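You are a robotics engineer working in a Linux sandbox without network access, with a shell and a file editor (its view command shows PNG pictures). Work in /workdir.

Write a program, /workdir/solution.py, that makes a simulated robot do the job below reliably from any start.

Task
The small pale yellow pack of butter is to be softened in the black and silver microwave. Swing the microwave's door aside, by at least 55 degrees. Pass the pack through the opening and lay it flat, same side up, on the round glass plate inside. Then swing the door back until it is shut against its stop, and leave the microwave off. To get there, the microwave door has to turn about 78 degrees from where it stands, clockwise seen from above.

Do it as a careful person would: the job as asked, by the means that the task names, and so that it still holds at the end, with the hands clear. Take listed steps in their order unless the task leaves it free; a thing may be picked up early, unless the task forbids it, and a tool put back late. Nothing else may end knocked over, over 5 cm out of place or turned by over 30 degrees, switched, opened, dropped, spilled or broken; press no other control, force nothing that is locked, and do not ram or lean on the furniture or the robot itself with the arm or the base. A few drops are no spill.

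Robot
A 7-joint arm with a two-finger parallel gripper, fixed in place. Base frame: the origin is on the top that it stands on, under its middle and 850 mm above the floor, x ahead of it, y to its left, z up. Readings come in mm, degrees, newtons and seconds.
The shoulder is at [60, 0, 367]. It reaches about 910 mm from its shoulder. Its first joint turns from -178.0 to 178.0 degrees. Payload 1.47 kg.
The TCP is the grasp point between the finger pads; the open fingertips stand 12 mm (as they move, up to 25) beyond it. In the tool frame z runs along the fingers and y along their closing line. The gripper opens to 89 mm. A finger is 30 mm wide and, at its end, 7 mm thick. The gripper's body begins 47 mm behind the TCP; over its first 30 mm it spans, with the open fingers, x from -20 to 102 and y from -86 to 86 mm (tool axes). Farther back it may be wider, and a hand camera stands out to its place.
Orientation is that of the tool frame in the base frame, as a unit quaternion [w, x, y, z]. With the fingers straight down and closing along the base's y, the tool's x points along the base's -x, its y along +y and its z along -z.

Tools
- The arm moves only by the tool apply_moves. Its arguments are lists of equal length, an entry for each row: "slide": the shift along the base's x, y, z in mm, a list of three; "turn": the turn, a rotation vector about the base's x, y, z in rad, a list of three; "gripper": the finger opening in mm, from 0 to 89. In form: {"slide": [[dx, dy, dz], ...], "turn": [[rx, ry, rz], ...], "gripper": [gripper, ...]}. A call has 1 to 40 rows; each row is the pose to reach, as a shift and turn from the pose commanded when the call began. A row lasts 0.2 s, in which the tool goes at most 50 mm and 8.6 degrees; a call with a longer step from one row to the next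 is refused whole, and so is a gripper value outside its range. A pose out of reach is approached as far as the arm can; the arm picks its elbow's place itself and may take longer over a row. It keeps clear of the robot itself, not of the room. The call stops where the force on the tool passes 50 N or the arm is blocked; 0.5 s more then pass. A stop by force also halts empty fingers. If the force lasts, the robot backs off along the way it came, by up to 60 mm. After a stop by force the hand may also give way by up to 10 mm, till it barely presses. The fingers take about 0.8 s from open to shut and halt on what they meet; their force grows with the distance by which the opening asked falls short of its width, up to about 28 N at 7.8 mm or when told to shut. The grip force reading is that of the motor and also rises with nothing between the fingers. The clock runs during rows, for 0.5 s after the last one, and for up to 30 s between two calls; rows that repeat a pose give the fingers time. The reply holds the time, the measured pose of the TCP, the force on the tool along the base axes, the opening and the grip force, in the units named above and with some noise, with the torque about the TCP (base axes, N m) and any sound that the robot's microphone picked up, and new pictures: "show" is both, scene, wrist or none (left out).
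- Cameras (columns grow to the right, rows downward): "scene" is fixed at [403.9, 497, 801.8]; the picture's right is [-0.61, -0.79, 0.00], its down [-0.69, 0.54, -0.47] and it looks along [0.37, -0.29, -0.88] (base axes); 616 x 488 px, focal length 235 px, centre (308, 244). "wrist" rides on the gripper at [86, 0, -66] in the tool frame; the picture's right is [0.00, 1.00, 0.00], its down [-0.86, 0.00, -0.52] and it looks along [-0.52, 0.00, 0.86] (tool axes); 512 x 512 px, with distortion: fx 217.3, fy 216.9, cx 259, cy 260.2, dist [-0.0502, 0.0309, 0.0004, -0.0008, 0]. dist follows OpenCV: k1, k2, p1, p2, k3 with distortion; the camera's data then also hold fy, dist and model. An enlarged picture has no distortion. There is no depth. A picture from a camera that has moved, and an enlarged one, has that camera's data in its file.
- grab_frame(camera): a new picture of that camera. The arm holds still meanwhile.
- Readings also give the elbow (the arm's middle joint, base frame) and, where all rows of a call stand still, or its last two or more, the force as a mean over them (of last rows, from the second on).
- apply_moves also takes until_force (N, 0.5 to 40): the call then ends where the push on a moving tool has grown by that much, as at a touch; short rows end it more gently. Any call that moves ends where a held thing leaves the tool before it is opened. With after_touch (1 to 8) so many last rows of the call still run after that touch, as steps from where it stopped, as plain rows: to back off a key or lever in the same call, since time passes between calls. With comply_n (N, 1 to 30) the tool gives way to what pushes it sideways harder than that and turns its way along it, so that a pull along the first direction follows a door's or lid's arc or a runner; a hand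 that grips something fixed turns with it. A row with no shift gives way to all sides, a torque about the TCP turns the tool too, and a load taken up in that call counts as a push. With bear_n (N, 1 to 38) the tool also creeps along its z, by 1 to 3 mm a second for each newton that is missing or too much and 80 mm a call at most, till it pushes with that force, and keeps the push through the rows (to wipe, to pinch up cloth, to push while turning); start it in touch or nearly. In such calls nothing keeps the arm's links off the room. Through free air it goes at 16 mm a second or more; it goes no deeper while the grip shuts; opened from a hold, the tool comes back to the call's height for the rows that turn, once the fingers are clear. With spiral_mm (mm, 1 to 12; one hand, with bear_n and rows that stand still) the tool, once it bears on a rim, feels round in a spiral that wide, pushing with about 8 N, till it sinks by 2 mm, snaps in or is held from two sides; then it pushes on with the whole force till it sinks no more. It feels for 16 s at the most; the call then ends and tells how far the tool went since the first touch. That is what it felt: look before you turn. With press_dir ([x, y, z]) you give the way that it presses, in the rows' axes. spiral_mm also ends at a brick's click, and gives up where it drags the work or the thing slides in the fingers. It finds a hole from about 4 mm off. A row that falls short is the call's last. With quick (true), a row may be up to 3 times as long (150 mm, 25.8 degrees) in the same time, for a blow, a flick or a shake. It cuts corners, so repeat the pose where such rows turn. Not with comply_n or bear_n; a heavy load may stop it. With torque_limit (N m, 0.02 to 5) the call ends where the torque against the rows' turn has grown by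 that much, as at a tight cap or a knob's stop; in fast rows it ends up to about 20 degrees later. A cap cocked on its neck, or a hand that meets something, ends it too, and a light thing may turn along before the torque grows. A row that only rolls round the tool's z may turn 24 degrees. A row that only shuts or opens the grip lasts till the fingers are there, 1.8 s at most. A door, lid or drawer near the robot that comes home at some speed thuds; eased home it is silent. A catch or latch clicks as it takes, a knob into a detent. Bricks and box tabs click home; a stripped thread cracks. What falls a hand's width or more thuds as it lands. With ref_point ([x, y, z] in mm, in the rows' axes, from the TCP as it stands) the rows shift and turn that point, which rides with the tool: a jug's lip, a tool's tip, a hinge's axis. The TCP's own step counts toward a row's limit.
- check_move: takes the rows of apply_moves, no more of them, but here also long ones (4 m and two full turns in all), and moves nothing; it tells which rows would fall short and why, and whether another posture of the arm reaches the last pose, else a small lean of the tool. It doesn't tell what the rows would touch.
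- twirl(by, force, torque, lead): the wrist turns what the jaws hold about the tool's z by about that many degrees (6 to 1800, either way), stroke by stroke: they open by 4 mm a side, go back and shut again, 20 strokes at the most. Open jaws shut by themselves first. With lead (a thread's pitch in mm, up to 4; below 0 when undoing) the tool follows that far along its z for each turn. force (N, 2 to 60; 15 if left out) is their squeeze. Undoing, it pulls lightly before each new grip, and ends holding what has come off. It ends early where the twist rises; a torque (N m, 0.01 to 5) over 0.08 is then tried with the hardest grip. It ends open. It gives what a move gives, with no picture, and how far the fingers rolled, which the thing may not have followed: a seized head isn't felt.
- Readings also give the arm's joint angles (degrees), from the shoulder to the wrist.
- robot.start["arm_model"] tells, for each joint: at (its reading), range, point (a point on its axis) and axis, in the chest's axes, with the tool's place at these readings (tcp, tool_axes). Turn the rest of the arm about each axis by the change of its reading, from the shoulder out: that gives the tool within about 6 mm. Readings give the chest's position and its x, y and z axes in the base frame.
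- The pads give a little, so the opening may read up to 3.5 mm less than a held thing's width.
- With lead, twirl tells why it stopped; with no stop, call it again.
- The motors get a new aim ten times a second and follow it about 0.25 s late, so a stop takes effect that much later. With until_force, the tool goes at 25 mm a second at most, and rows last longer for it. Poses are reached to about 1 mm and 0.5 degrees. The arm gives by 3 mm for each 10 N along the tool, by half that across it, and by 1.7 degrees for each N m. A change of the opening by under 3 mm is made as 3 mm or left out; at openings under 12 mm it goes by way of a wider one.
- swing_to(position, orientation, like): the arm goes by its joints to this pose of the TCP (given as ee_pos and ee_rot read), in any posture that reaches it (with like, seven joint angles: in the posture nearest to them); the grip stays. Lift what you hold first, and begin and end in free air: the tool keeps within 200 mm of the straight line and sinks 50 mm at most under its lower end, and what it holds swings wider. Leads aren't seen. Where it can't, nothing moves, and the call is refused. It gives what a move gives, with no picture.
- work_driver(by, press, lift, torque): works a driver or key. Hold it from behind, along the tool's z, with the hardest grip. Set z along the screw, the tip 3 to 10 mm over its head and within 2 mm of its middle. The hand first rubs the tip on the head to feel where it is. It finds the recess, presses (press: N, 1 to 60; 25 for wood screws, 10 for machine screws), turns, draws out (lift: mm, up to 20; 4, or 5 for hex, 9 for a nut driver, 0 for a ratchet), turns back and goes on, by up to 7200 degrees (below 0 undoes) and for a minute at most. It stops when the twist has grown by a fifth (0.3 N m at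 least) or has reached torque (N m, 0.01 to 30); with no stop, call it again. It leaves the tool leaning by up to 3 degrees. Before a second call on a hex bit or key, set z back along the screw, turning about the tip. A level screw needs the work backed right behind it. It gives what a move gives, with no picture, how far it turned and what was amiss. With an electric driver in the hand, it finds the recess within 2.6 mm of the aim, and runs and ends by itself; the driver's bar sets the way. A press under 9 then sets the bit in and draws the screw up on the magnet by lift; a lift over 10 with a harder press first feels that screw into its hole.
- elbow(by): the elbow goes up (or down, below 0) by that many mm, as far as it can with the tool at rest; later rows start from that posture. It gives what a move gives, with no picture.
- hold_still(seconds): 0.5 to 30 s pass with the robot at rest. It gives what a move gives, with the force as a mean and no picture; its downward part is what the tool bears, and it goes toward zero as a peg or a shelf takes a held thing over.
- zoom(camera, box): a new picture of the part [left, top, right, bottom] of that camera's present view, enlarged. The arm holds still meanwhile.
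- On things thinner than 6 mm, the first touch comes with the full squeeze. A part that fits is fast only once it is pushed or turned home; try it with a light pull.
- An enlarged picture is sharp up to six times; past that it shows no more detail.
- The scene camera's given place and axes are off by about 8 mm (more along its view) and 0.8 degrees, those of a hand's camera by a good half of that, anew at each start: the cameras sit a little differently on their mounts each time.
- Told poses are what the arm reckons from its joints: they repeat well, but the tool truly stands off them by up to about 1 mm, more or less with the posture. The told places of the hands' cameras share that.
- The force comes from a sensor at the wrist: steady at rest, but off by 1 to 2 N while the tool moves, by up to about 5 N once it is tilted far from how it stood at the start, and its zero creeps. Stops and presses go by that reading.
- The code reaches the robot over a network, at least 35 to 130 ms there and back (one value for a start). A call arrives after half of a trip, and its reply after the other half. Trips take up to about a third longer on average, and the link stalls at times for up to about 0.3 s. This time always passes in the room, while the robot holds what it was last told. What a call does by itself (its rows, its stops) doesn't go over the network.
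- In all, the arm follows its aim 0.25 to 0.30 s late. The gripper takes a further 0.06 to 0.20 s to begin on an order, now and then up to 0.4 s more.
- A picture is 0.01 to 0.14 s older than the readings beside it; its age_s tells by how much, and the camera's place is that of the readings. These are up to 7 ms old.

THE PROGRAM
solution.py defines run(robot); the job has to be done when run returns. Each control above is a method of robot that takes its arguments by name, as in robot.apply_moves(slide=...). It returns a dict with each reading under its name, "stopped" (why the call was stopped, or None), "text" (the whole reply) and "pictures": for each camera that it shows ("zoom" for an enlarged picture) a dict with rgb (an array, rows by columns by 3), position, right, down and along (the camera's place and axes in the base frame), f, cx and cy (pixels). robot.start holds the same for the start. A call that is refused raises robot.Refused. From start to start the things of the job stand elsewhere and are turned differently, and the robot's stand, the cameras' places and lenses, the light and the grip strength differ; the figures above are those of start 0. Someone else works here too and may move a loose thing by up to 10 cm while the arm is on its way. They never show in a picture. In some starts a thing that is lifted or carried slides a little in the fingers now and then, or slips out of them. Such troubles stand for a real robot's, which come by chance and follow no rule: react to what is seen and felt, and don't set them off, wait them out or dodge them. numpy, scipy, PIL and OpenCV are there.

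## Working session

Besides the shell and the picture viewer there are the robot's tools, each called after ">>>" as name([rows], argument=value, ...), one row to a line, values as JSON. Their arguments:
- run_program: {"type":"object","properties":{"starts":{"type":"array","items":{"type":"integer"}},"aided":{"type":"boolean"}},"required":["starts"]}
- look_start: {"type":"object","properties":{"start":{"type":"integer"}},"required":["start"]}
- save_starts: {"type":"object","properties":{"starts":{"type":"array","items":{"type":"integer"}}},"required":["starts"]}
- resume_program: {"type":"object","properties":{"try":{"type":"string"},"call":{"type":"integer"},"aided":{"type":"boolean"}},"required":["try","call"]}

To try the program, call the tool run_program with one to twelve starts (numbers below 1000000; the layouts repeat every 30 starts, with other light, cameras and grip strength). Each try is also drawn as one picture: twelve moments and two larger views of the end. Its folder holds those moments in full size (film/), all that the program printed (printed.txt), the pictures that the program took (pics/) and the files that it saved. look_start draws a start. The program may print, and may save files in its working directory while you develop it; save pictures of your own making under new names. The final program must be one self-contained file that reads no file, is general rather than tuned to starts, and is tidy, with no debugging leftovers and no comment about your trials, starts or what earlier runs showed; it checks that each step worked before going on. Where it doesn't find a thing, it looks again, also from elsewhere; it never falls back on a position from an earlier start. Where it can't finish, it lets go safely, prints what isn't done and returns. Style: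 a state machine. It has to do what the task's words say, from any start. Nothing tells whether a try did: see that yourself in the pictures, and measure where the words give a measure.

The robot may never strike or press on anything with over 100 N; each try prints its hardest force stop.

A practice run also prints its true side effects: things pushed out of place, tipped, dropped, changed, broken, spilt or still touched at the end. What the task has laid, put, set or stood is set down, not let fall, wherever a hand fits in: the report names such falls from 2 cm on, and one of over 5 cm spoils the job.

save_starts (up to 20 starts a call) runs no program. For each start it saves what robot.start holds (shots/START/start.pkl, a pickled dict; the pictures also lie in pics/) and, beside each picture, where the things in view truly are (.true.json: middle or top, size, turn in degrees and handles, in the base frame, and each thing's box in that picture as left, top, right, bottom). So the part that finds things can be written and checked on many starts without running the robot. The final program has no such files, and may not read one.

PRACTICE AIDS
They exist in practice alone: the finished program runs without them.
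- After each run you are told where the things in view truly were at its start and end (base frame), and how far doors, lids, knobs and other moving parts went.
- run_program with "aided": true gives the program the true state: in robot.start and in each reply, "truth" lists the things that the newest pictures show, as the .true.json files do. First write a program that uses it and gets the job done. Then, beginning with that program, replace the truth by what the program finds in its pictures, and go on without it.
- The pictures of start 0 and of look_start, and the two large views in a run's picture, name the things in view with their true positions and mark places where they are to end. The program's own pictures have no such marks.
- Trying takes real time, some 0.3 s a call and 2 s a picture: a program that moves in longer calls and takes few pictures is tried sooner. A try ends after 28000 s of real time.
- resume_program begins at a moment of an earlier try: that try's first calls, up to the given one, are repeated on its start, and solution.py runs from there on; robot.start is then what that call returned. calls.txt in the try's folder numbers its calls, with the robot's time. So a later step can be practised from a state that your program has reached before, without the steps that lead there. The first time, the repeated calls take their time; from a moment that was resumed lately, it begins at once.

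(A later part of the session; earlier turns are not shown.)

View /workdir/view/scene0.png

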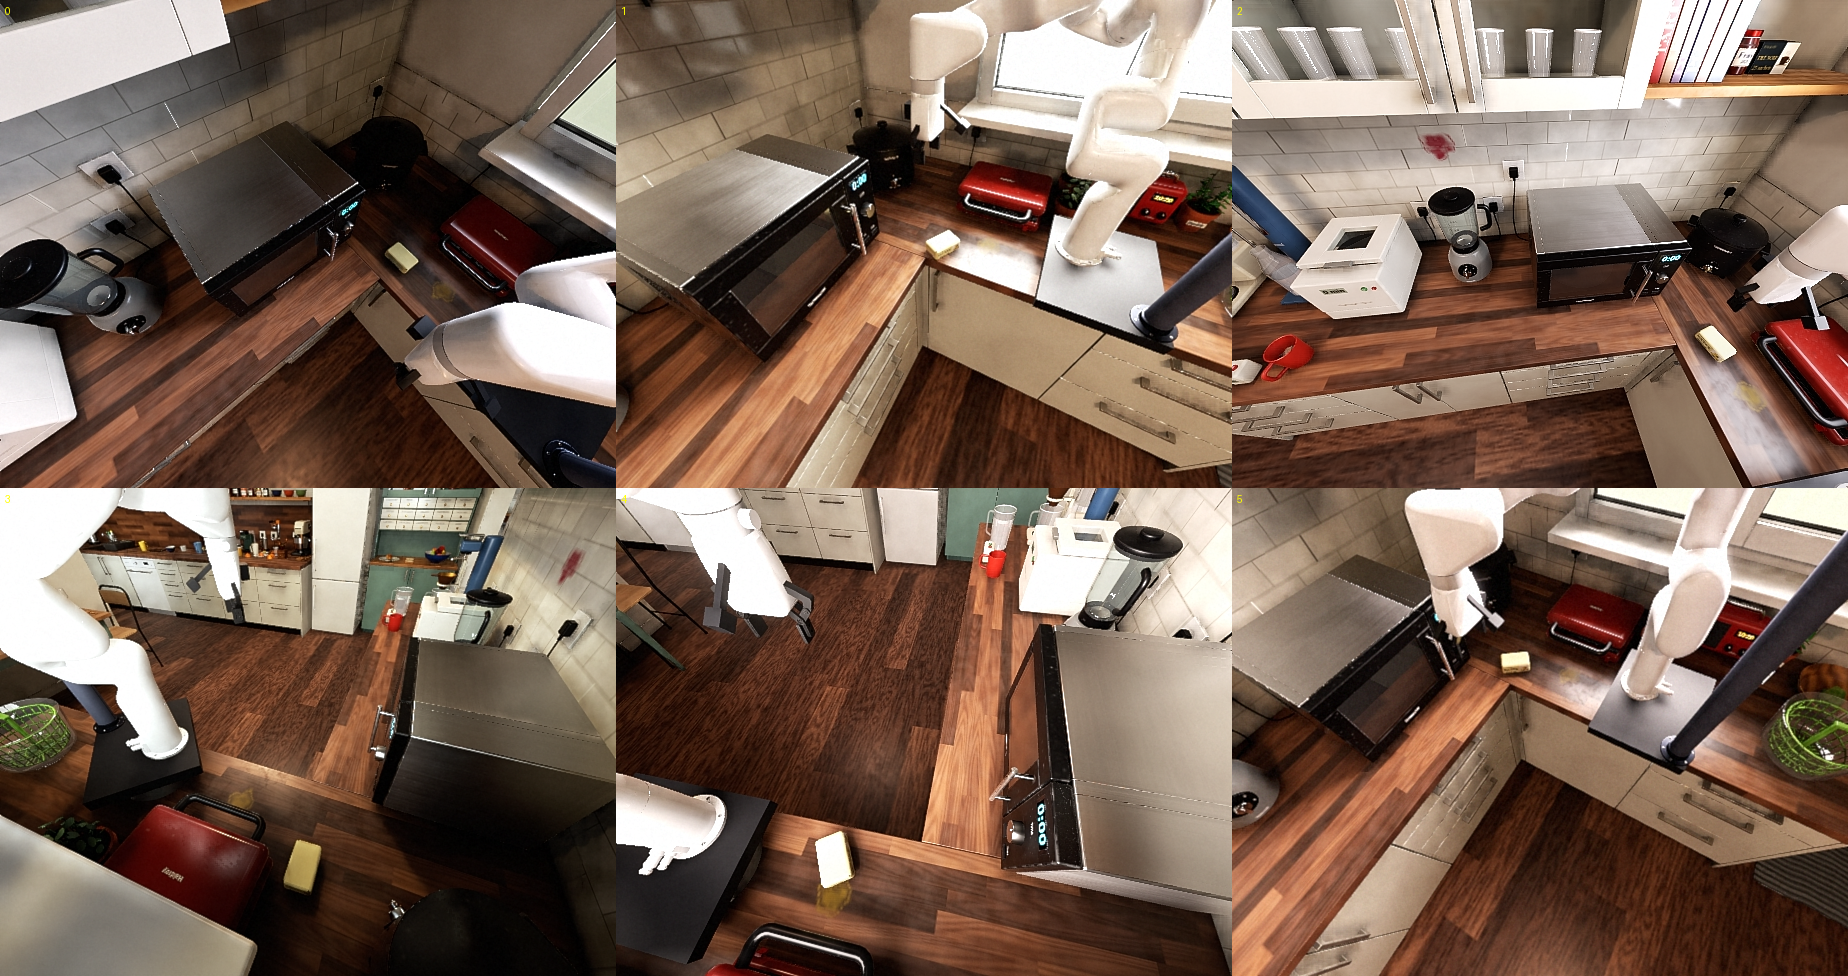

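View /workdir/view/wrist0.png

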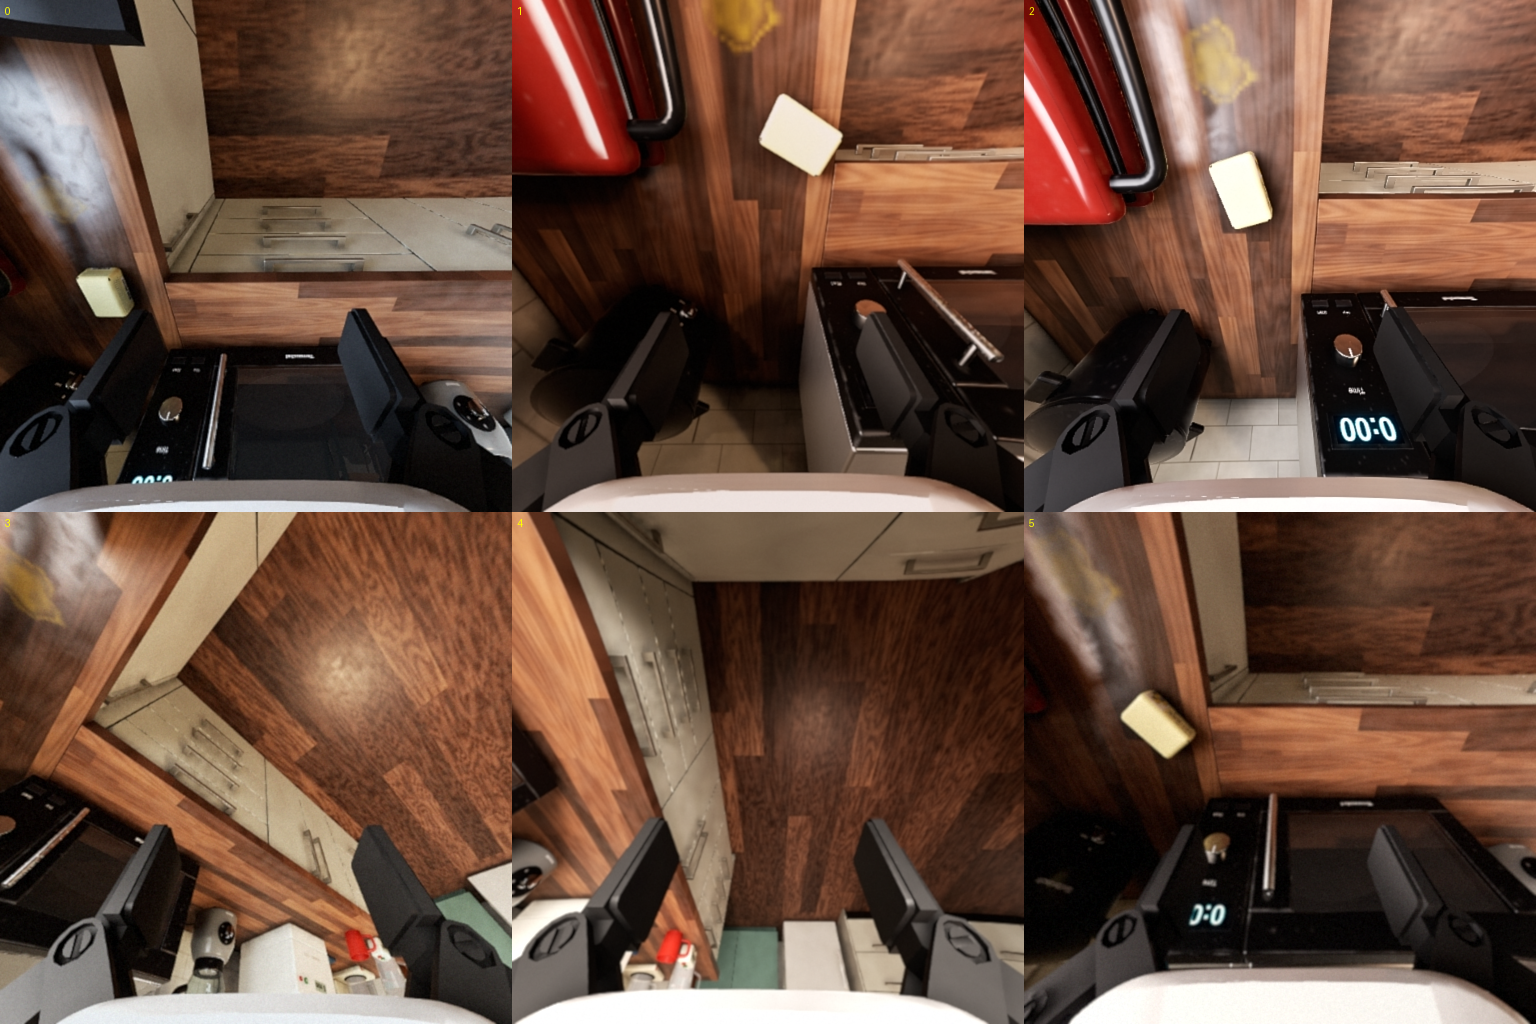

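View /workdir/view/scene1.png

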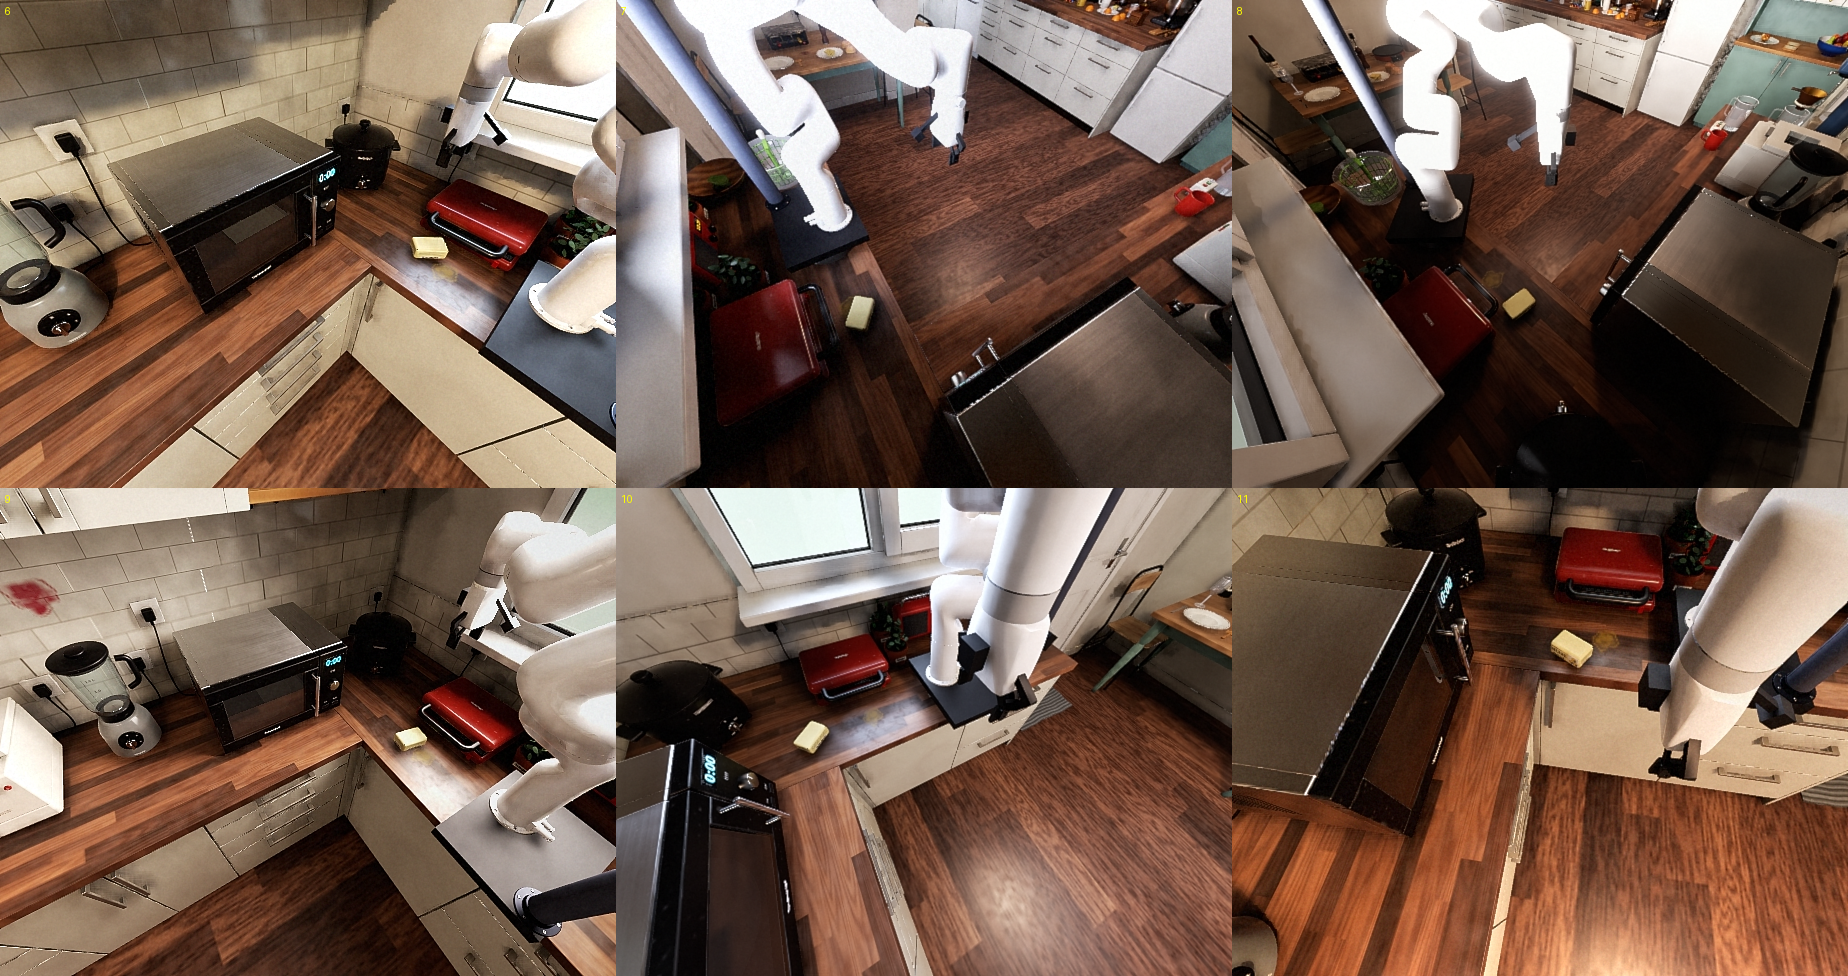

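View /workdir/view/scene2.png

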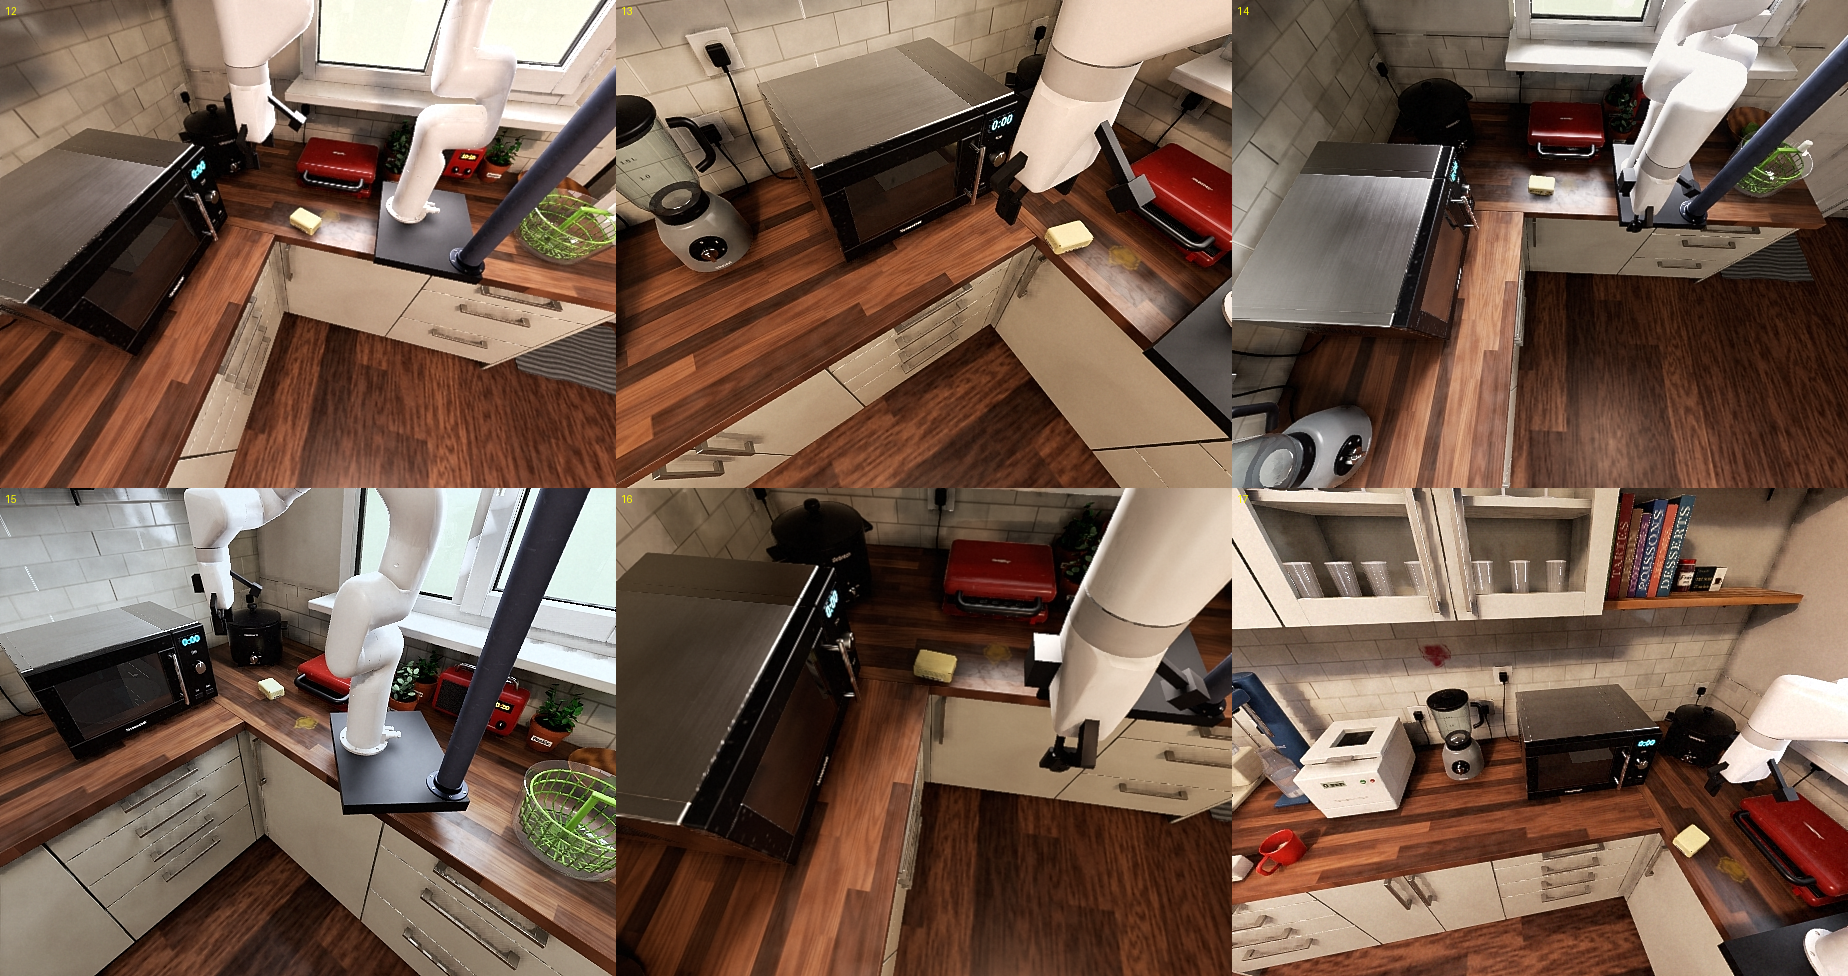

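View /workdir/view/scene4.png

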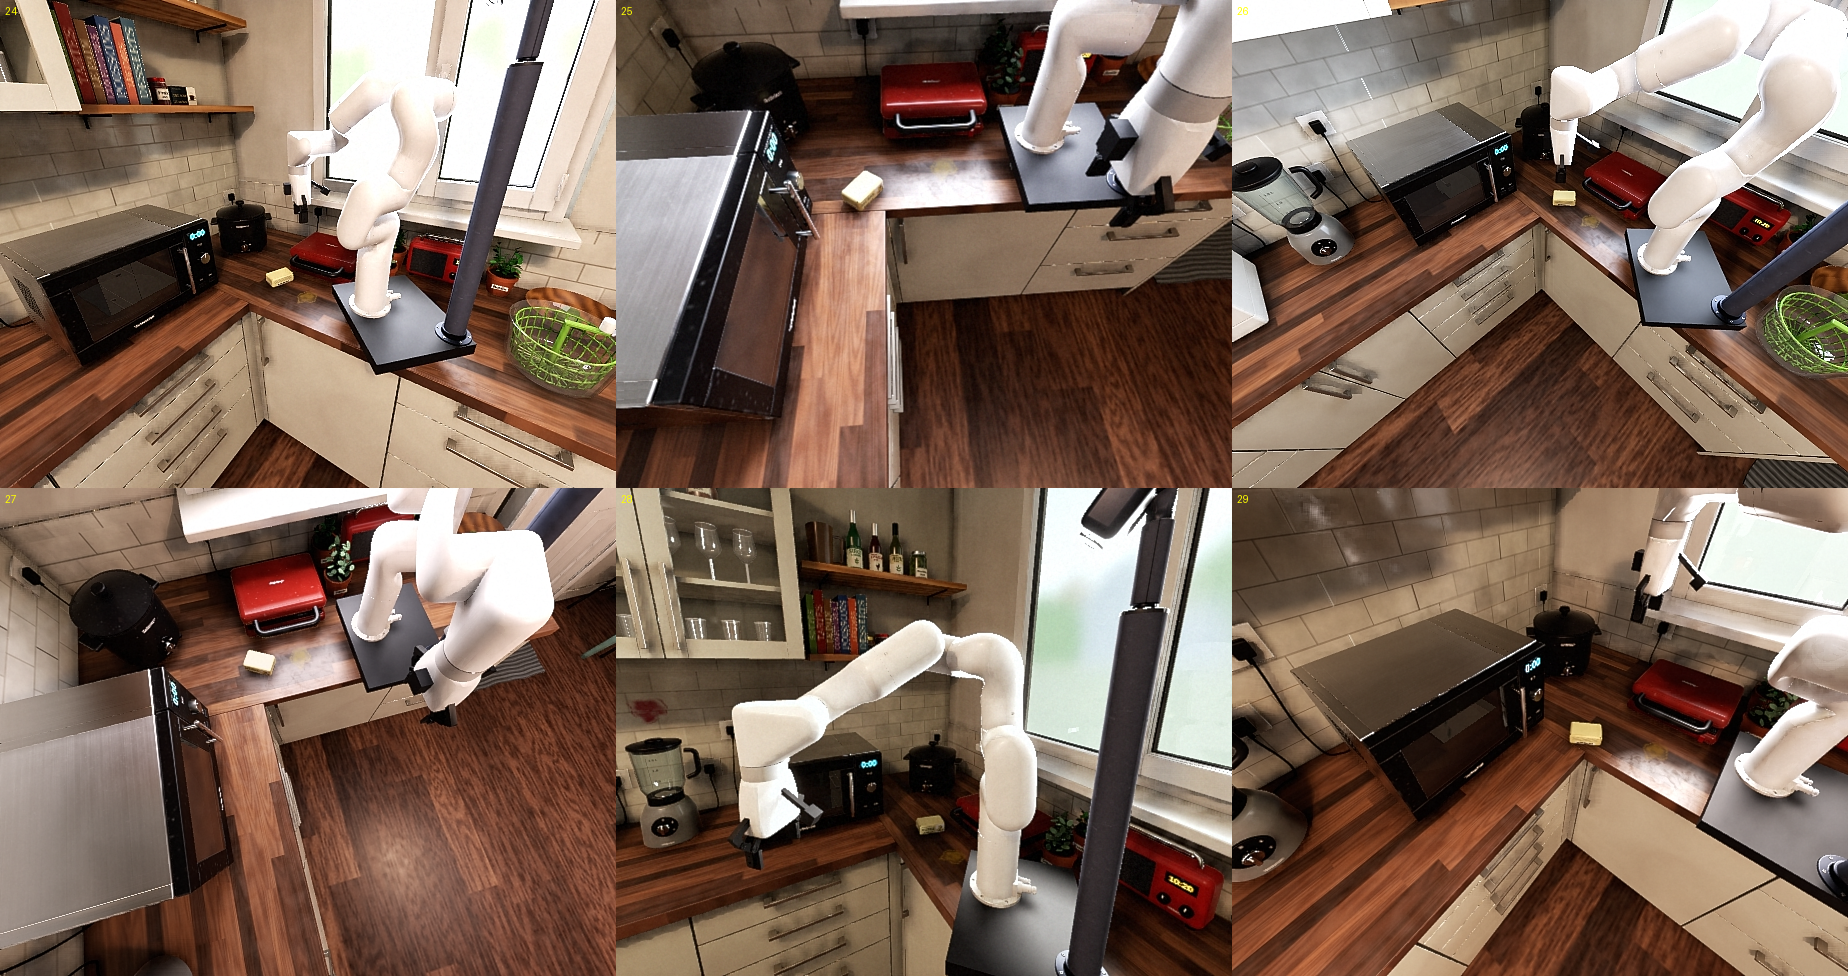

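```bash
mkdir -p /workdir/dev; cd /workdir/dev; cat > kin.py <<'E'
import pickle,numpy as np
from scipy.spatial.transform import Rotation as Rot
from scipy.optimize import least_squares
S=pickle.load(open('/workdir/shots/0/start.pkl','rb')); M=S['arm_model']
CH=np.array([0,0,367.2])
AT=np.array(M['at']);RG=np.array(M['range']);PT=np.array(M['point'])+CH;AX=np.array(M['axis']);AX/=np.linalg.norm(AX,axis=1)[:,None]
TCP=np.array(M['tcp'])+CH;TA=Rot.from_matrix(np.array(M['tool_axes']).T).as_matrix()
def fk(q,pts=False):
    R=np.eye(3);t=np.zeros(3);P=[]
    for i in range(7):
        P.append(R@PT[i]+t)
        Ri=Rot.from_rotvec(AX[i]*np.radians(q[i]-AT[i])).as_matrix()
        t=R@(PT[i]-Ri@PT[i])+t;R=R@Ri
    if pts: return R@TCP+t,R@TA,np.array(P)
    return R@TCP+t,R@TA
def ik(p,R,q0,w=0.02):
    def f(q):
        a,b=fk(q)
        return np.r_[a-p,300*Rot.from_matrix(b@R.T).as_rotvec(),w*(q-q0)]
    r=least_squares(f,np.clip(q0,RG[:,0]+1,RG[:,1]-1),bounds=(RG[:,0],RG[:,1]))
    return r.x,np.linalg.norm(r.fun[:6])
def aim(head,pitch):
    h,p=np.radians([head,pitch])
    z=np.array([np.cos(h)*np.cos(p),np.sin(h)*np.cos(p),-np.sin(p)])
    y=np.array([np.sin(h),-np.cos(h),0]); return np.c_[np.cross(y,z),y,z]
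if __name__=='__main__':
    np.set_printoptions(precision=0,suppress=True,linewidth=150)
    print(fk(np.zeros(7),True))
    for p,h,pt in [((515,20,22),0,30),((550,280,22),25,30),((616,246,151),0,20),((616,246,151),0,45),((780,365,75),26,30),((820,365,75),25,30),((820,365,75),25,20),((820,365,75),25,36),((400,250,300),0,20),((330,520,280),-78,90),((330,520,280),12,90)]:
        q,e=ik(np.array(p,float),aim(h,pt),np.array([np.degrees(np.arctan2(p[1],p[0]-60)),20,0,80,0,0,0]))
        P=fk(q,True)[2]
        print(p,h,pt,'q',q,'err %.1f'%e,'elbow',P[3],'wrist',P[4])
E
python3 kin.py
```

```text
(array([ -41.,   -0., 1250.]), array([[-1.,  0., -0.],
       [-0., -1.,  0.],
       [-0.,  0.,  1.]]), array([[  60.,    0.,  367.],
       [  60.,    0.,  367.],
       [  60.,   -0.,  660.],
       [ 112.,    0.,  660.],
       [  35.,   -0., 1003.],
       [  35.,   -0., 1003.],
       [ -41.,    0., 1100.]]))
(515, 20, 22) 0 30 q [  4.  70.   0. 138.   4. -87.   2.] err 0.0 elbow [352.  23. 419.] wrist [263.  18.  80.]
(550, 280, 22) 25 30 q [ 33.  68.  -0. 121.   8. -69.   2.] err 0.0 elbow [303. 160. 430.] wrist [323. 172.  80.]
(616, 246, 151) 0 20 q [ 43.  55.  -3. 118.  43. -63.  -3.] err 0.0 elbow [258. 182. 494.] wrist [358. 250. 164.]
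(616, 246, 151) 0 45 q [ 64.  42. -30. 123.  39. -18.   5.] err 0.0 elbow [185. 195. 555.] wrist [388. 239. 272.]
(780, 365, 75) 26 30 q [ 28.  79.  -1.  66.   2. -25.   0.] err 0.0 elbow [323. 139. 371.] wrist [554. 255. 133.]
(820, 365, 75) 25 30 q [ 27.  89.  -2.  46.   2. -15.   1.] err 0.0 elbow [323. 130. 319.] wrist [592. 258. 133.]
(820, 365, 75) 25 20 q [ 27. 103.  -4.  28.   3. -21.   2.] err 0.1 elbow [307. 120. 252.] wrist [587. 254.  88.]
(820, 365, 75) 25 36 q [26. 86. -2. 48.  1. -7.  1.] err 0.0 elbow [326. 131. 337.] wrist [599. 260. 159.]
(400, 250, 300) 0 20 q [  41.  -17.   16.  158. -102.   50.  142.] err 0.0 elbow [ 23. -13. 662.] wrist [189. 203. 441.]
(330, 520, 280) -78 90 q [ 79.  26. -20.  92.  10.  64. 134.] err 0.0 elbow [110. 165. 610.] wrist [288. 457. 527.]
(330, 520, 280) 12 90 q [68. 25. -7. 92.  3. 63. 49.] err 0.0 elbow [129. 155. 612.] wrist [293. 454. 527.]
```

```bash
cd /workdir; cat > dev/base.py <<'E'
import numpy as np
from scipy.spatial.transform import Rotation as Rot
np.set_printoptions(precision=1,suppress=True,linewidth=160)
def aim(head,pitch):
    h,p=np.radians([head,pitch])
    z=np.array([np.cos(h)*np.cos(p),np.sin(h)*np.cos(p),-np.sin(p)])
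    y=np.array([np.sin(h),-np.cos(h),0]); return np.c_[np.cross(y,z),y,z]
class Arm:
    def __init__(s,robot):
        s.r=robot; s.take(robot.start); s.g=float(robot.start['grip_width'])
    def take(s,rep):
        s.rep=rep; s.p=np.array(rep['ee_pos'],float); q=rep['ee_rot']; s.R=Rot.from_quat([q[1],q[2],q[3],q[0]]).as_matrix(); return rep
    def rows(s,poses,step,turn):
        out=[];p0,R0=s.p,s.R
        for p,R in poses:
            p=np.array(p,float);rv=Rot.from_matrix(R@R0.T).as_rotvec()
            n=max(1,int(np.ceil(max(np.linalg.norm(p-p0)/step,np.degrees(np.linalg.norm(rv))/turn))))
            for k in range(1,n+1): out.append((p0+(p-p0)*k/n,Rot.from_rotvec(rv*k/n).as_matrix()@R0))
            p0,R0=p,R
        return out
    def go(s,poses,g=None,step=40,turn=7.5,tag='',**kw):
        if g is not None: s.g=g
        rows=s.rows(poses,step,turn)
        while rows:
            part,rows=rows[:40],rows[40:]
            rep=s.take(s.r.apply_moves(slide=[(p-s.p).tolist() for p,R in part],turn=[Rot.from_matrix(R@s.R.T).as_rotvec().tolist() for p,R in part],gripper=[s.g]*len(part),**kw))
            if rep['stopped']: break
        print(tag,'t',rep['clock'],'p',s.p,'err',s.p-poses[-1][0],'F',rep['wrist_force'],'g',rep['grip_width'],rep['finger_force'],'q',rep['joint angles'],'stop',rep['stopped'])
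        return rep
    def swing(s,p,R,like=None):
        q=Rot.from_matrix(R).as_quat()
        kw={} if like is None else dict(like=[float(a) for a in like])
        rep=s.take(s.r.swing_to(position=[float(a) for a in p],orientation=[q[3],q[0],q[1],q[2]],**kw)); print('swing',rep['text'].replace('\n',' | ')); return rep
    def check(s,p,R):
        return s.r.check_move(slide=[(np.array(p)-s.p).tolist()],turn=[Rot.from_matrix(R@s.R.T).as_rotvec().tolist()],gripper=[s.g])
E
cat dev/base.py > solution.py; cat >> solution.py <<'E'
def run(robot):
    a=Arm(robot)
    print(robot.start.keys())
    a.go([((350,250,380),a.R)])
    a.swing((350,250,380),aim(0,70),like=[40,0,0,120,0,50,30])
    a.go([((380,300,330),aim(0,15))],show='both')
    a.go([((430,330,250),aim(0,0))],show='both')
    r=robot.zoom(camera='wrist',box=[100,60,420,380]); print(r['text'],{k:v for k,v in r['pictures']['zoom'].items() if k!='rgb'})
    a.go([((500,246,200),aim(0,10))],g=40,show='both')
    r=robot.zoom(camera='scene',box=[200,180,420,400])
    a.go([((520,150,200),aim(35,10))],g=89,show='both')
    a.go([((500,420,200),aim(-25,10))],g=89,show='both')
    for p,h,pt in [((780,365,75),26,30),((820,365,75),25,30),((830,370,75),25,30)]:
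        print(a.check(p,aim(h,pt)))
E
```

```text
(no output)
```

>>> run_program(starts=[0], aided=true)

```text
start 0: the program ran to its end; ended at 17 s after 12 calls; force stops 0; side effects: none; picture: runs/003_start0/film.png
truly, at the start (base frame, mm): microwave door middle [668.0, 406.0, 151.0], turned to 0.0 degrees (shut 0.0, open 100.0); butter pack middle [478.0, 23.0, 20.0], turned 0.0 degrees; microwave time dial middle [643.0, 162.0, 157.0], turned to -0.0 degrees (shut 0.0, open 330.0)
truly, at the end (base frame, mm): microwave door middle [668.0, 406.0, 151.0], turned to 0.0 degrees (shut 0.0, open 100.0); butter pack middle [478.0, 23.0, 20.0], turned 0.0 degrees; microwave time dial middle [643.0, 162.0, 157.0], turned to -0.0 degrees (shut 0.0, open 330.0); microwave stop button middle [652.0, 184.0, 49.0], slid to -0.0 (shut 0.0, open 2.0); microwave start button middle [652.0, 140.0, 49.0], slid to -0.0 (shut 0.0, open 2.0); microwave turntable middle [848.0, 398.0, 49.0], turned to 0.0 degrees (shut 0.0, open 90.0); odds unit top drawer middle [702.0, 451.0, -123.0], slid to 0.0 (shut 0.0, open 410.0)
truly, parts that move: microwave door turns from 0 (shut) to 100 (open) degrees: 0 at the start, 0 to 0 on the way, 0 at the end; microwave time dial turns from 0 (shut) to 330 (open) degrees: -0 at the start, -0 to -0 on the way, -0 at the end; microwave stop button slides from 0 (shut) to 2 (open) mm: -0 at the start, -0 to -0 on the way, -0 at the end; microwave start button slides from 0 (shut) to 2 (open) mm: -0 at the start, -0 to -0 on the way, -0 at the end; microwave turntable turns from 0 (shut) to 90 (open) degrees: 0 at the start, 0 to 0 on the way, 0 at the end; odds unit top drawer slides from 0 (shut)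 to 410 (open) mm: 0 at the start, 0 to 0 on the way, 0 at the end; rice cooker heat dial turns from 210 (shut) to 0 (open) degrees: 210 at the start, 210 to 210 on the way, 210 at the end
'moves': 'turns', 'axis': [1.0, 0.0, 0.0], 'pivot': [654.0, 162.0, 157.0], 'now': -0.0, 'shut_open': [0.0, 330.0]}, {'name': 'microwave stop button', 'centre': [652.0, 184.0, 49.0], 'handles': [[650.0, 184.0, 49.0]], 'moves': 'slides', 'axis': [1.0, 0.0, 0.0], 'now': -0.0, 'shut_open': [0.0, 2.0]}, {'name': 'microwave start button', 'centre': [652.0, 140.0, 49.0], 'handles': [[650.0, 140.0, 49.0]], 'moves': 'slides', 'axis': [1.0, 0.0, 0.0], 'now': -0.0, 'shut_open': [0.0, 2.0]}, {'name': 'microwave turntable', 'centre': [848.0, 398.0, 49.0], 'moves': 'turns', 'axis': [0.0, 0.0, 1.0], 'pivot': [848.0, 398.0, 40.0], 'now': 0.0, 'shut_open': [0.0, 90.0]}, {'name': 'odds unit top drawer', 'centre': [702.0, 451.0, -123.0], 'handles': [[472.0, 451.0, -87.0]], 'moves': 'slides', 'axis': [-1.0, 0.0, 0.0], 'now': 0.0, 'shut_open': [0.0, 410.0]}], 'pictures': {}}
{'stopped': None, 'text': 'would fall short: row 1 (row 1: the arm is stretched; short by 7.0 mm and 1.0 degrees; another posture of the arm reaches the last pose)', 'would fall short': 'row 1 (row 1: the arm is stretched; short by 7.0 mm and 1.0 degrees; another posture of the arm reaches the last pose)', 'truth': [{'name': 'microwave door', 'centre': [668.0, 406.0, 151.0], 'handles': [[616.0, 246.0, 151.0]], 'moves': 'turns', 'axis': [0.0, 0.0, -1.0], 'pivot': [654.0, 593.0, 145.0], 'now': 0.0, 'shut_open': [0.0, 100.0]}, {'name': 'butter pack', 'centre': [478.0, 23.0, 20.0], 'size': [100.0, 65.0, 40.0], 'yaw': 0.0, 'tilt': 0, 'foot_top_z': [0.0, 40.0]}, {'name': 'microwave time dial', 'centre': [643.0, 162.0, 157.0], 'handles': [[640.0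, 162.0, 157.0]], 'moves': 'turns', 'axis': [1.0, 0.0, 0.0], 'pivot': [654.0, 162.0, 157.0], 'now': -0.0, 'shut_open': [0.0, 330.0]}, {'name': 'microwave stop button', 'centre': [652.0, 184.0, 49.0], 'handles': [[650.0, 184.0, 49.0]], 'moves': 'slides', 'axis': [1.0, 0.0, 0.0], 'now': -0.0, 'shut_open': [0.0, 2.0]}, {'name': 'microwave start button', 'centre': [652.0, 140.0, 49.0], 'handles': [[650.0, 140.0, 49.0]], 'moves': 'slides', 'axis': [1.0, 0.0, 0.0], 'now': -0.0, 'shut_open': [0.0, 2.0]}, {'name': 'microwave turntable', 'centre': [848.0, 398.0, 49.0], 'moves': 'turns', 'axis': [0.0, 0.0, 1.0], 'pivot': [848.0, 398.0, 40.0], 'now': 0.0, 'shut_open': [0.0, 90.0]}, {'name': 'odds unit top drawer', 'centre': [702.0, 451.0, -123.0], 'handles': [[472.0, 451.0, -87.0]], 'moves': 'slides', 'axis': [-1.0, 0.0, 0.0], 'now': 0.0, 'shut_open': [0.0, 410.0]}], 'pictures': {}}
```

```bash
cd /workdir/runs/003_start0; ls . pics film; cut -c1-330 printed.txt; cat calls.txt | cut -c1-200
```

```text
.:
calls.txt
film
film.png
pics
printed.txt
solution.py

film:
00_0s.png
01_6s.png
02_6s.png
03_8s.png
04_10s.png
05_10s.png
06_12s.png
07_12s.png
08_14s.png
09_16s.png
10_16s.png
11_17s.png

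pics:
000_scene.json
000_scene.png
000_wrist.json
000_wrist.png
004_scene.json
004_scene.png
004_wrist.json
004_wrist.png
005_scene.json
005_scene.png
005_wrist.json
005_wrist.png
006_zoom.json
006_zoom.png
007_scene.json
007_scene.png
007_wrist.json
007_wrist.png
008_zoom.json
008_zoom.png
009_scene.json
009_scene.png
009_wrist.json
009_wrist.png
010_scene.json
010_scene.png
010_wrist.json
010_wrist.png
dict_keys(['stopped', 'text', 'clock', 'ee_pos', 'ee_rot', 'wrist_force', 'torque', 'grip_width', 'finger_force', 'joint angles', 'elbow', 'chest position', 'chest axes', 'truth', 'pictures', 'arm_model'])
 t 1.4 p [350.  249.1 379.8] err [ 0.  -0.9 -0.2] F [-0.2, -0.1, -0.3] g 88.9 0.0 q [42.3, -18.7, -1.5, 127.1, -0.4, 71.4, -139.0] stop None
swing clock: 6.0 | ee_pos: [350.2, 249.8, 380.8] | ee_rot: [0.001, 0.985, 0.001, 0.173] | wrist_force: [-0.5, 0.1, 0.0] | torque: [-0.01, -0.07, -0.01] | grip_width: 88.9 | finger_force: 0.0 | joint angles: [41.0, -29.5, 6.2, 140.3, -13.8, 56.0, 53.1] | elbow: [-18.0, -59.9, 648.1] | chest position: [0.2, -0.1, 367.2] | chest ax
 t 8.2 p [379.5 300.1 328.8] err [-0.5  0.1 -1.2] F [-0.7, -0.1, -0.4] g 88.9 0.0 q [-1.4, -30.1, 64.9, 152.3, -85.9, 39.2, 140.2] stop None
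 t 10.0 p [430.1 330.5 250.1] err [0.1 0.5 0.1] F [-0.9, 0.3, -0.3] g 88.9 0.2 q [14.6, 32.7, 53.5, 143.5, -123.9, 104.6, 153.9] stop None
1.56 times; it has an f, cx and cy of its own {'position': array([365. , 330.6, 336.7]), 'right': array([ 0., -1., -0.]), 'down': array([-0.5,  0. , -0.9]), 'along': array([ 0.9,  0. , -0.5]), 'f': 339.8, 'cx': 253.7, 'cy': 320.3, 'age_s': 0.086}
 t 12.4 p [500.  246.5 200.3] err [0.  0.5 0.3] F [-0.5, 0.1, 0.0] g 39.6 0.0 q [-2.0, 28.0, 47.4, 147.6, -137.4, 84.3, 156.4] stop None
 t 13.8 p [511.1 192.1 200.5] err [-8.9 42.1  0.5] F [-0.8, -0.1, -0.6] g 88.9 0.0 q [-2.3, 15.2, 26.0, 155.6, -175.1, 69.7, 172.2] stop None
 t 16.4 p [501.  418.6 200.6] err [ 1.  -1.4  0.6] F [-0.5, -0.2, -0.7] g 88.9 0.0 q [36.1, 55.4, 39.9, 96.6, -106.2, 105.3, 141.0] stop None
{'stopped': None, 'text': 'every row is in reach', 'every row is in reach': '', 'truth': [{'name': 'microwave door', 'centre': [668.0, 406.0, 151.0], 'handles': [[616.0, 246.0, 151.0]], 'moves': 'turns', 'axis': [0.0, 0.0, -1.0], 'pivot': [654.0, 593.0, 145.0], 'now': 0.0, 'shut_open': [0.0, 100.0]}, {'name': 'butter pack', 'cen
{'stopped': None, 'text': 'every row is in reach', 'every row is in reach': '', 'truth': [{'name': 'microwave door', 'centre': [668.0, 406.0, 151.0], 'handles': [[616.0, 246.0, 151.0]], 'moves': 'turns', 'axis': [0.0, 0.0, -1.0], 'pivot': [654.0, 593.0, 145.0], 'now': 0.0, 'shut_open': [0.0, 100.0]}, {'name': 'butter pack', 'cen
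{'stopped': None, 'text': 'would fall short: row 1 (row 1: the arm is stretched; short by 7.0 mm and 1.0 degrees; another posture of the arm reaches the last pose)', 'would fall short': 'row 1 (row 1: the arm is stretched; short by 7.0 mm and 1.0 degrees; another posture of the arm reaches the last pose)', 'truth': [{'name': 'mi
1 1.4 s apply_moves
2 6.0 s swing_to
3 8.2 s apply_moves
4 10.0 s apply_moves
5 10.1 s zoom
6 12.4 s apply_moves
7 12.5 s zoom
8 13.8 s apply_moves
9 16.4 s apply_moves
10 16.5 s check_move
11 16.6 s check_move
12 16.7 s check_move
```

View /workdir/runs/003_start0/film.png

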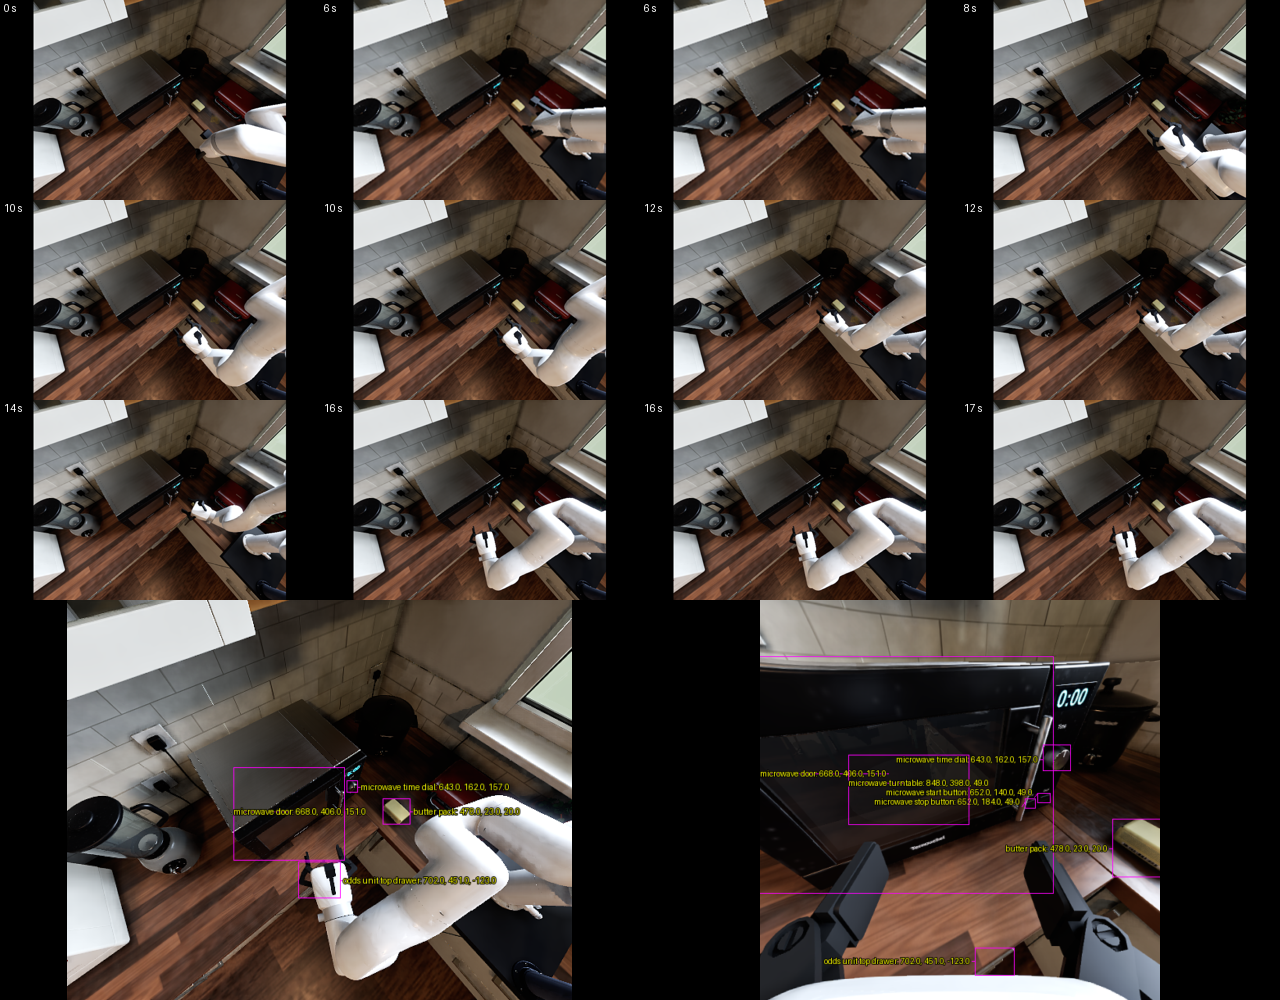

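```bash
cd /workdir; cat > dev/mont.py <<'E'
import sys
from PIL import Image,ImageDraw
def mont(files,out,cols=3,size=None):
    ims=[]
    for f in files:
        im=Image.open(f).convert('RGB') if isinstance(f,str) else Image.fromarray(f)
        if size: im=im.resize((size,int(im.height*size/im.width)),Image.LANCZOS)
        if isinstance(f,str): ImageDraw.Draw(im).text((4,4),'/'.join(f.split('/')[-3:]),fill=(255,255,0))
        ims.append(im)
    w=max(i.width for i in ims);h=max(i.height for i in ims);cols=min(cols,len(ims))
    M=Image.new('RGB',(w*cols,h*((len(ims)+cols-1)//cols)))
    for j,im in enumerate(ims): M.paste(im,((j%cols)*w,(j//cols)*h))
    M.save(out)
if __name__=='__main__':
    mont(sys.argv[3:],'/workdir/view/m.png',int(sys.argv[1]),int(sys.argv[2]) or None)
E
cd runs/003_start0/pics; python3 /workdir/dev/mont.py 3 0 004_wrist.png 005_wrist.png 006_zoom.png 007_wrist.png 009_wrist.png 008_zoom.png
```

```text
(no output)
```

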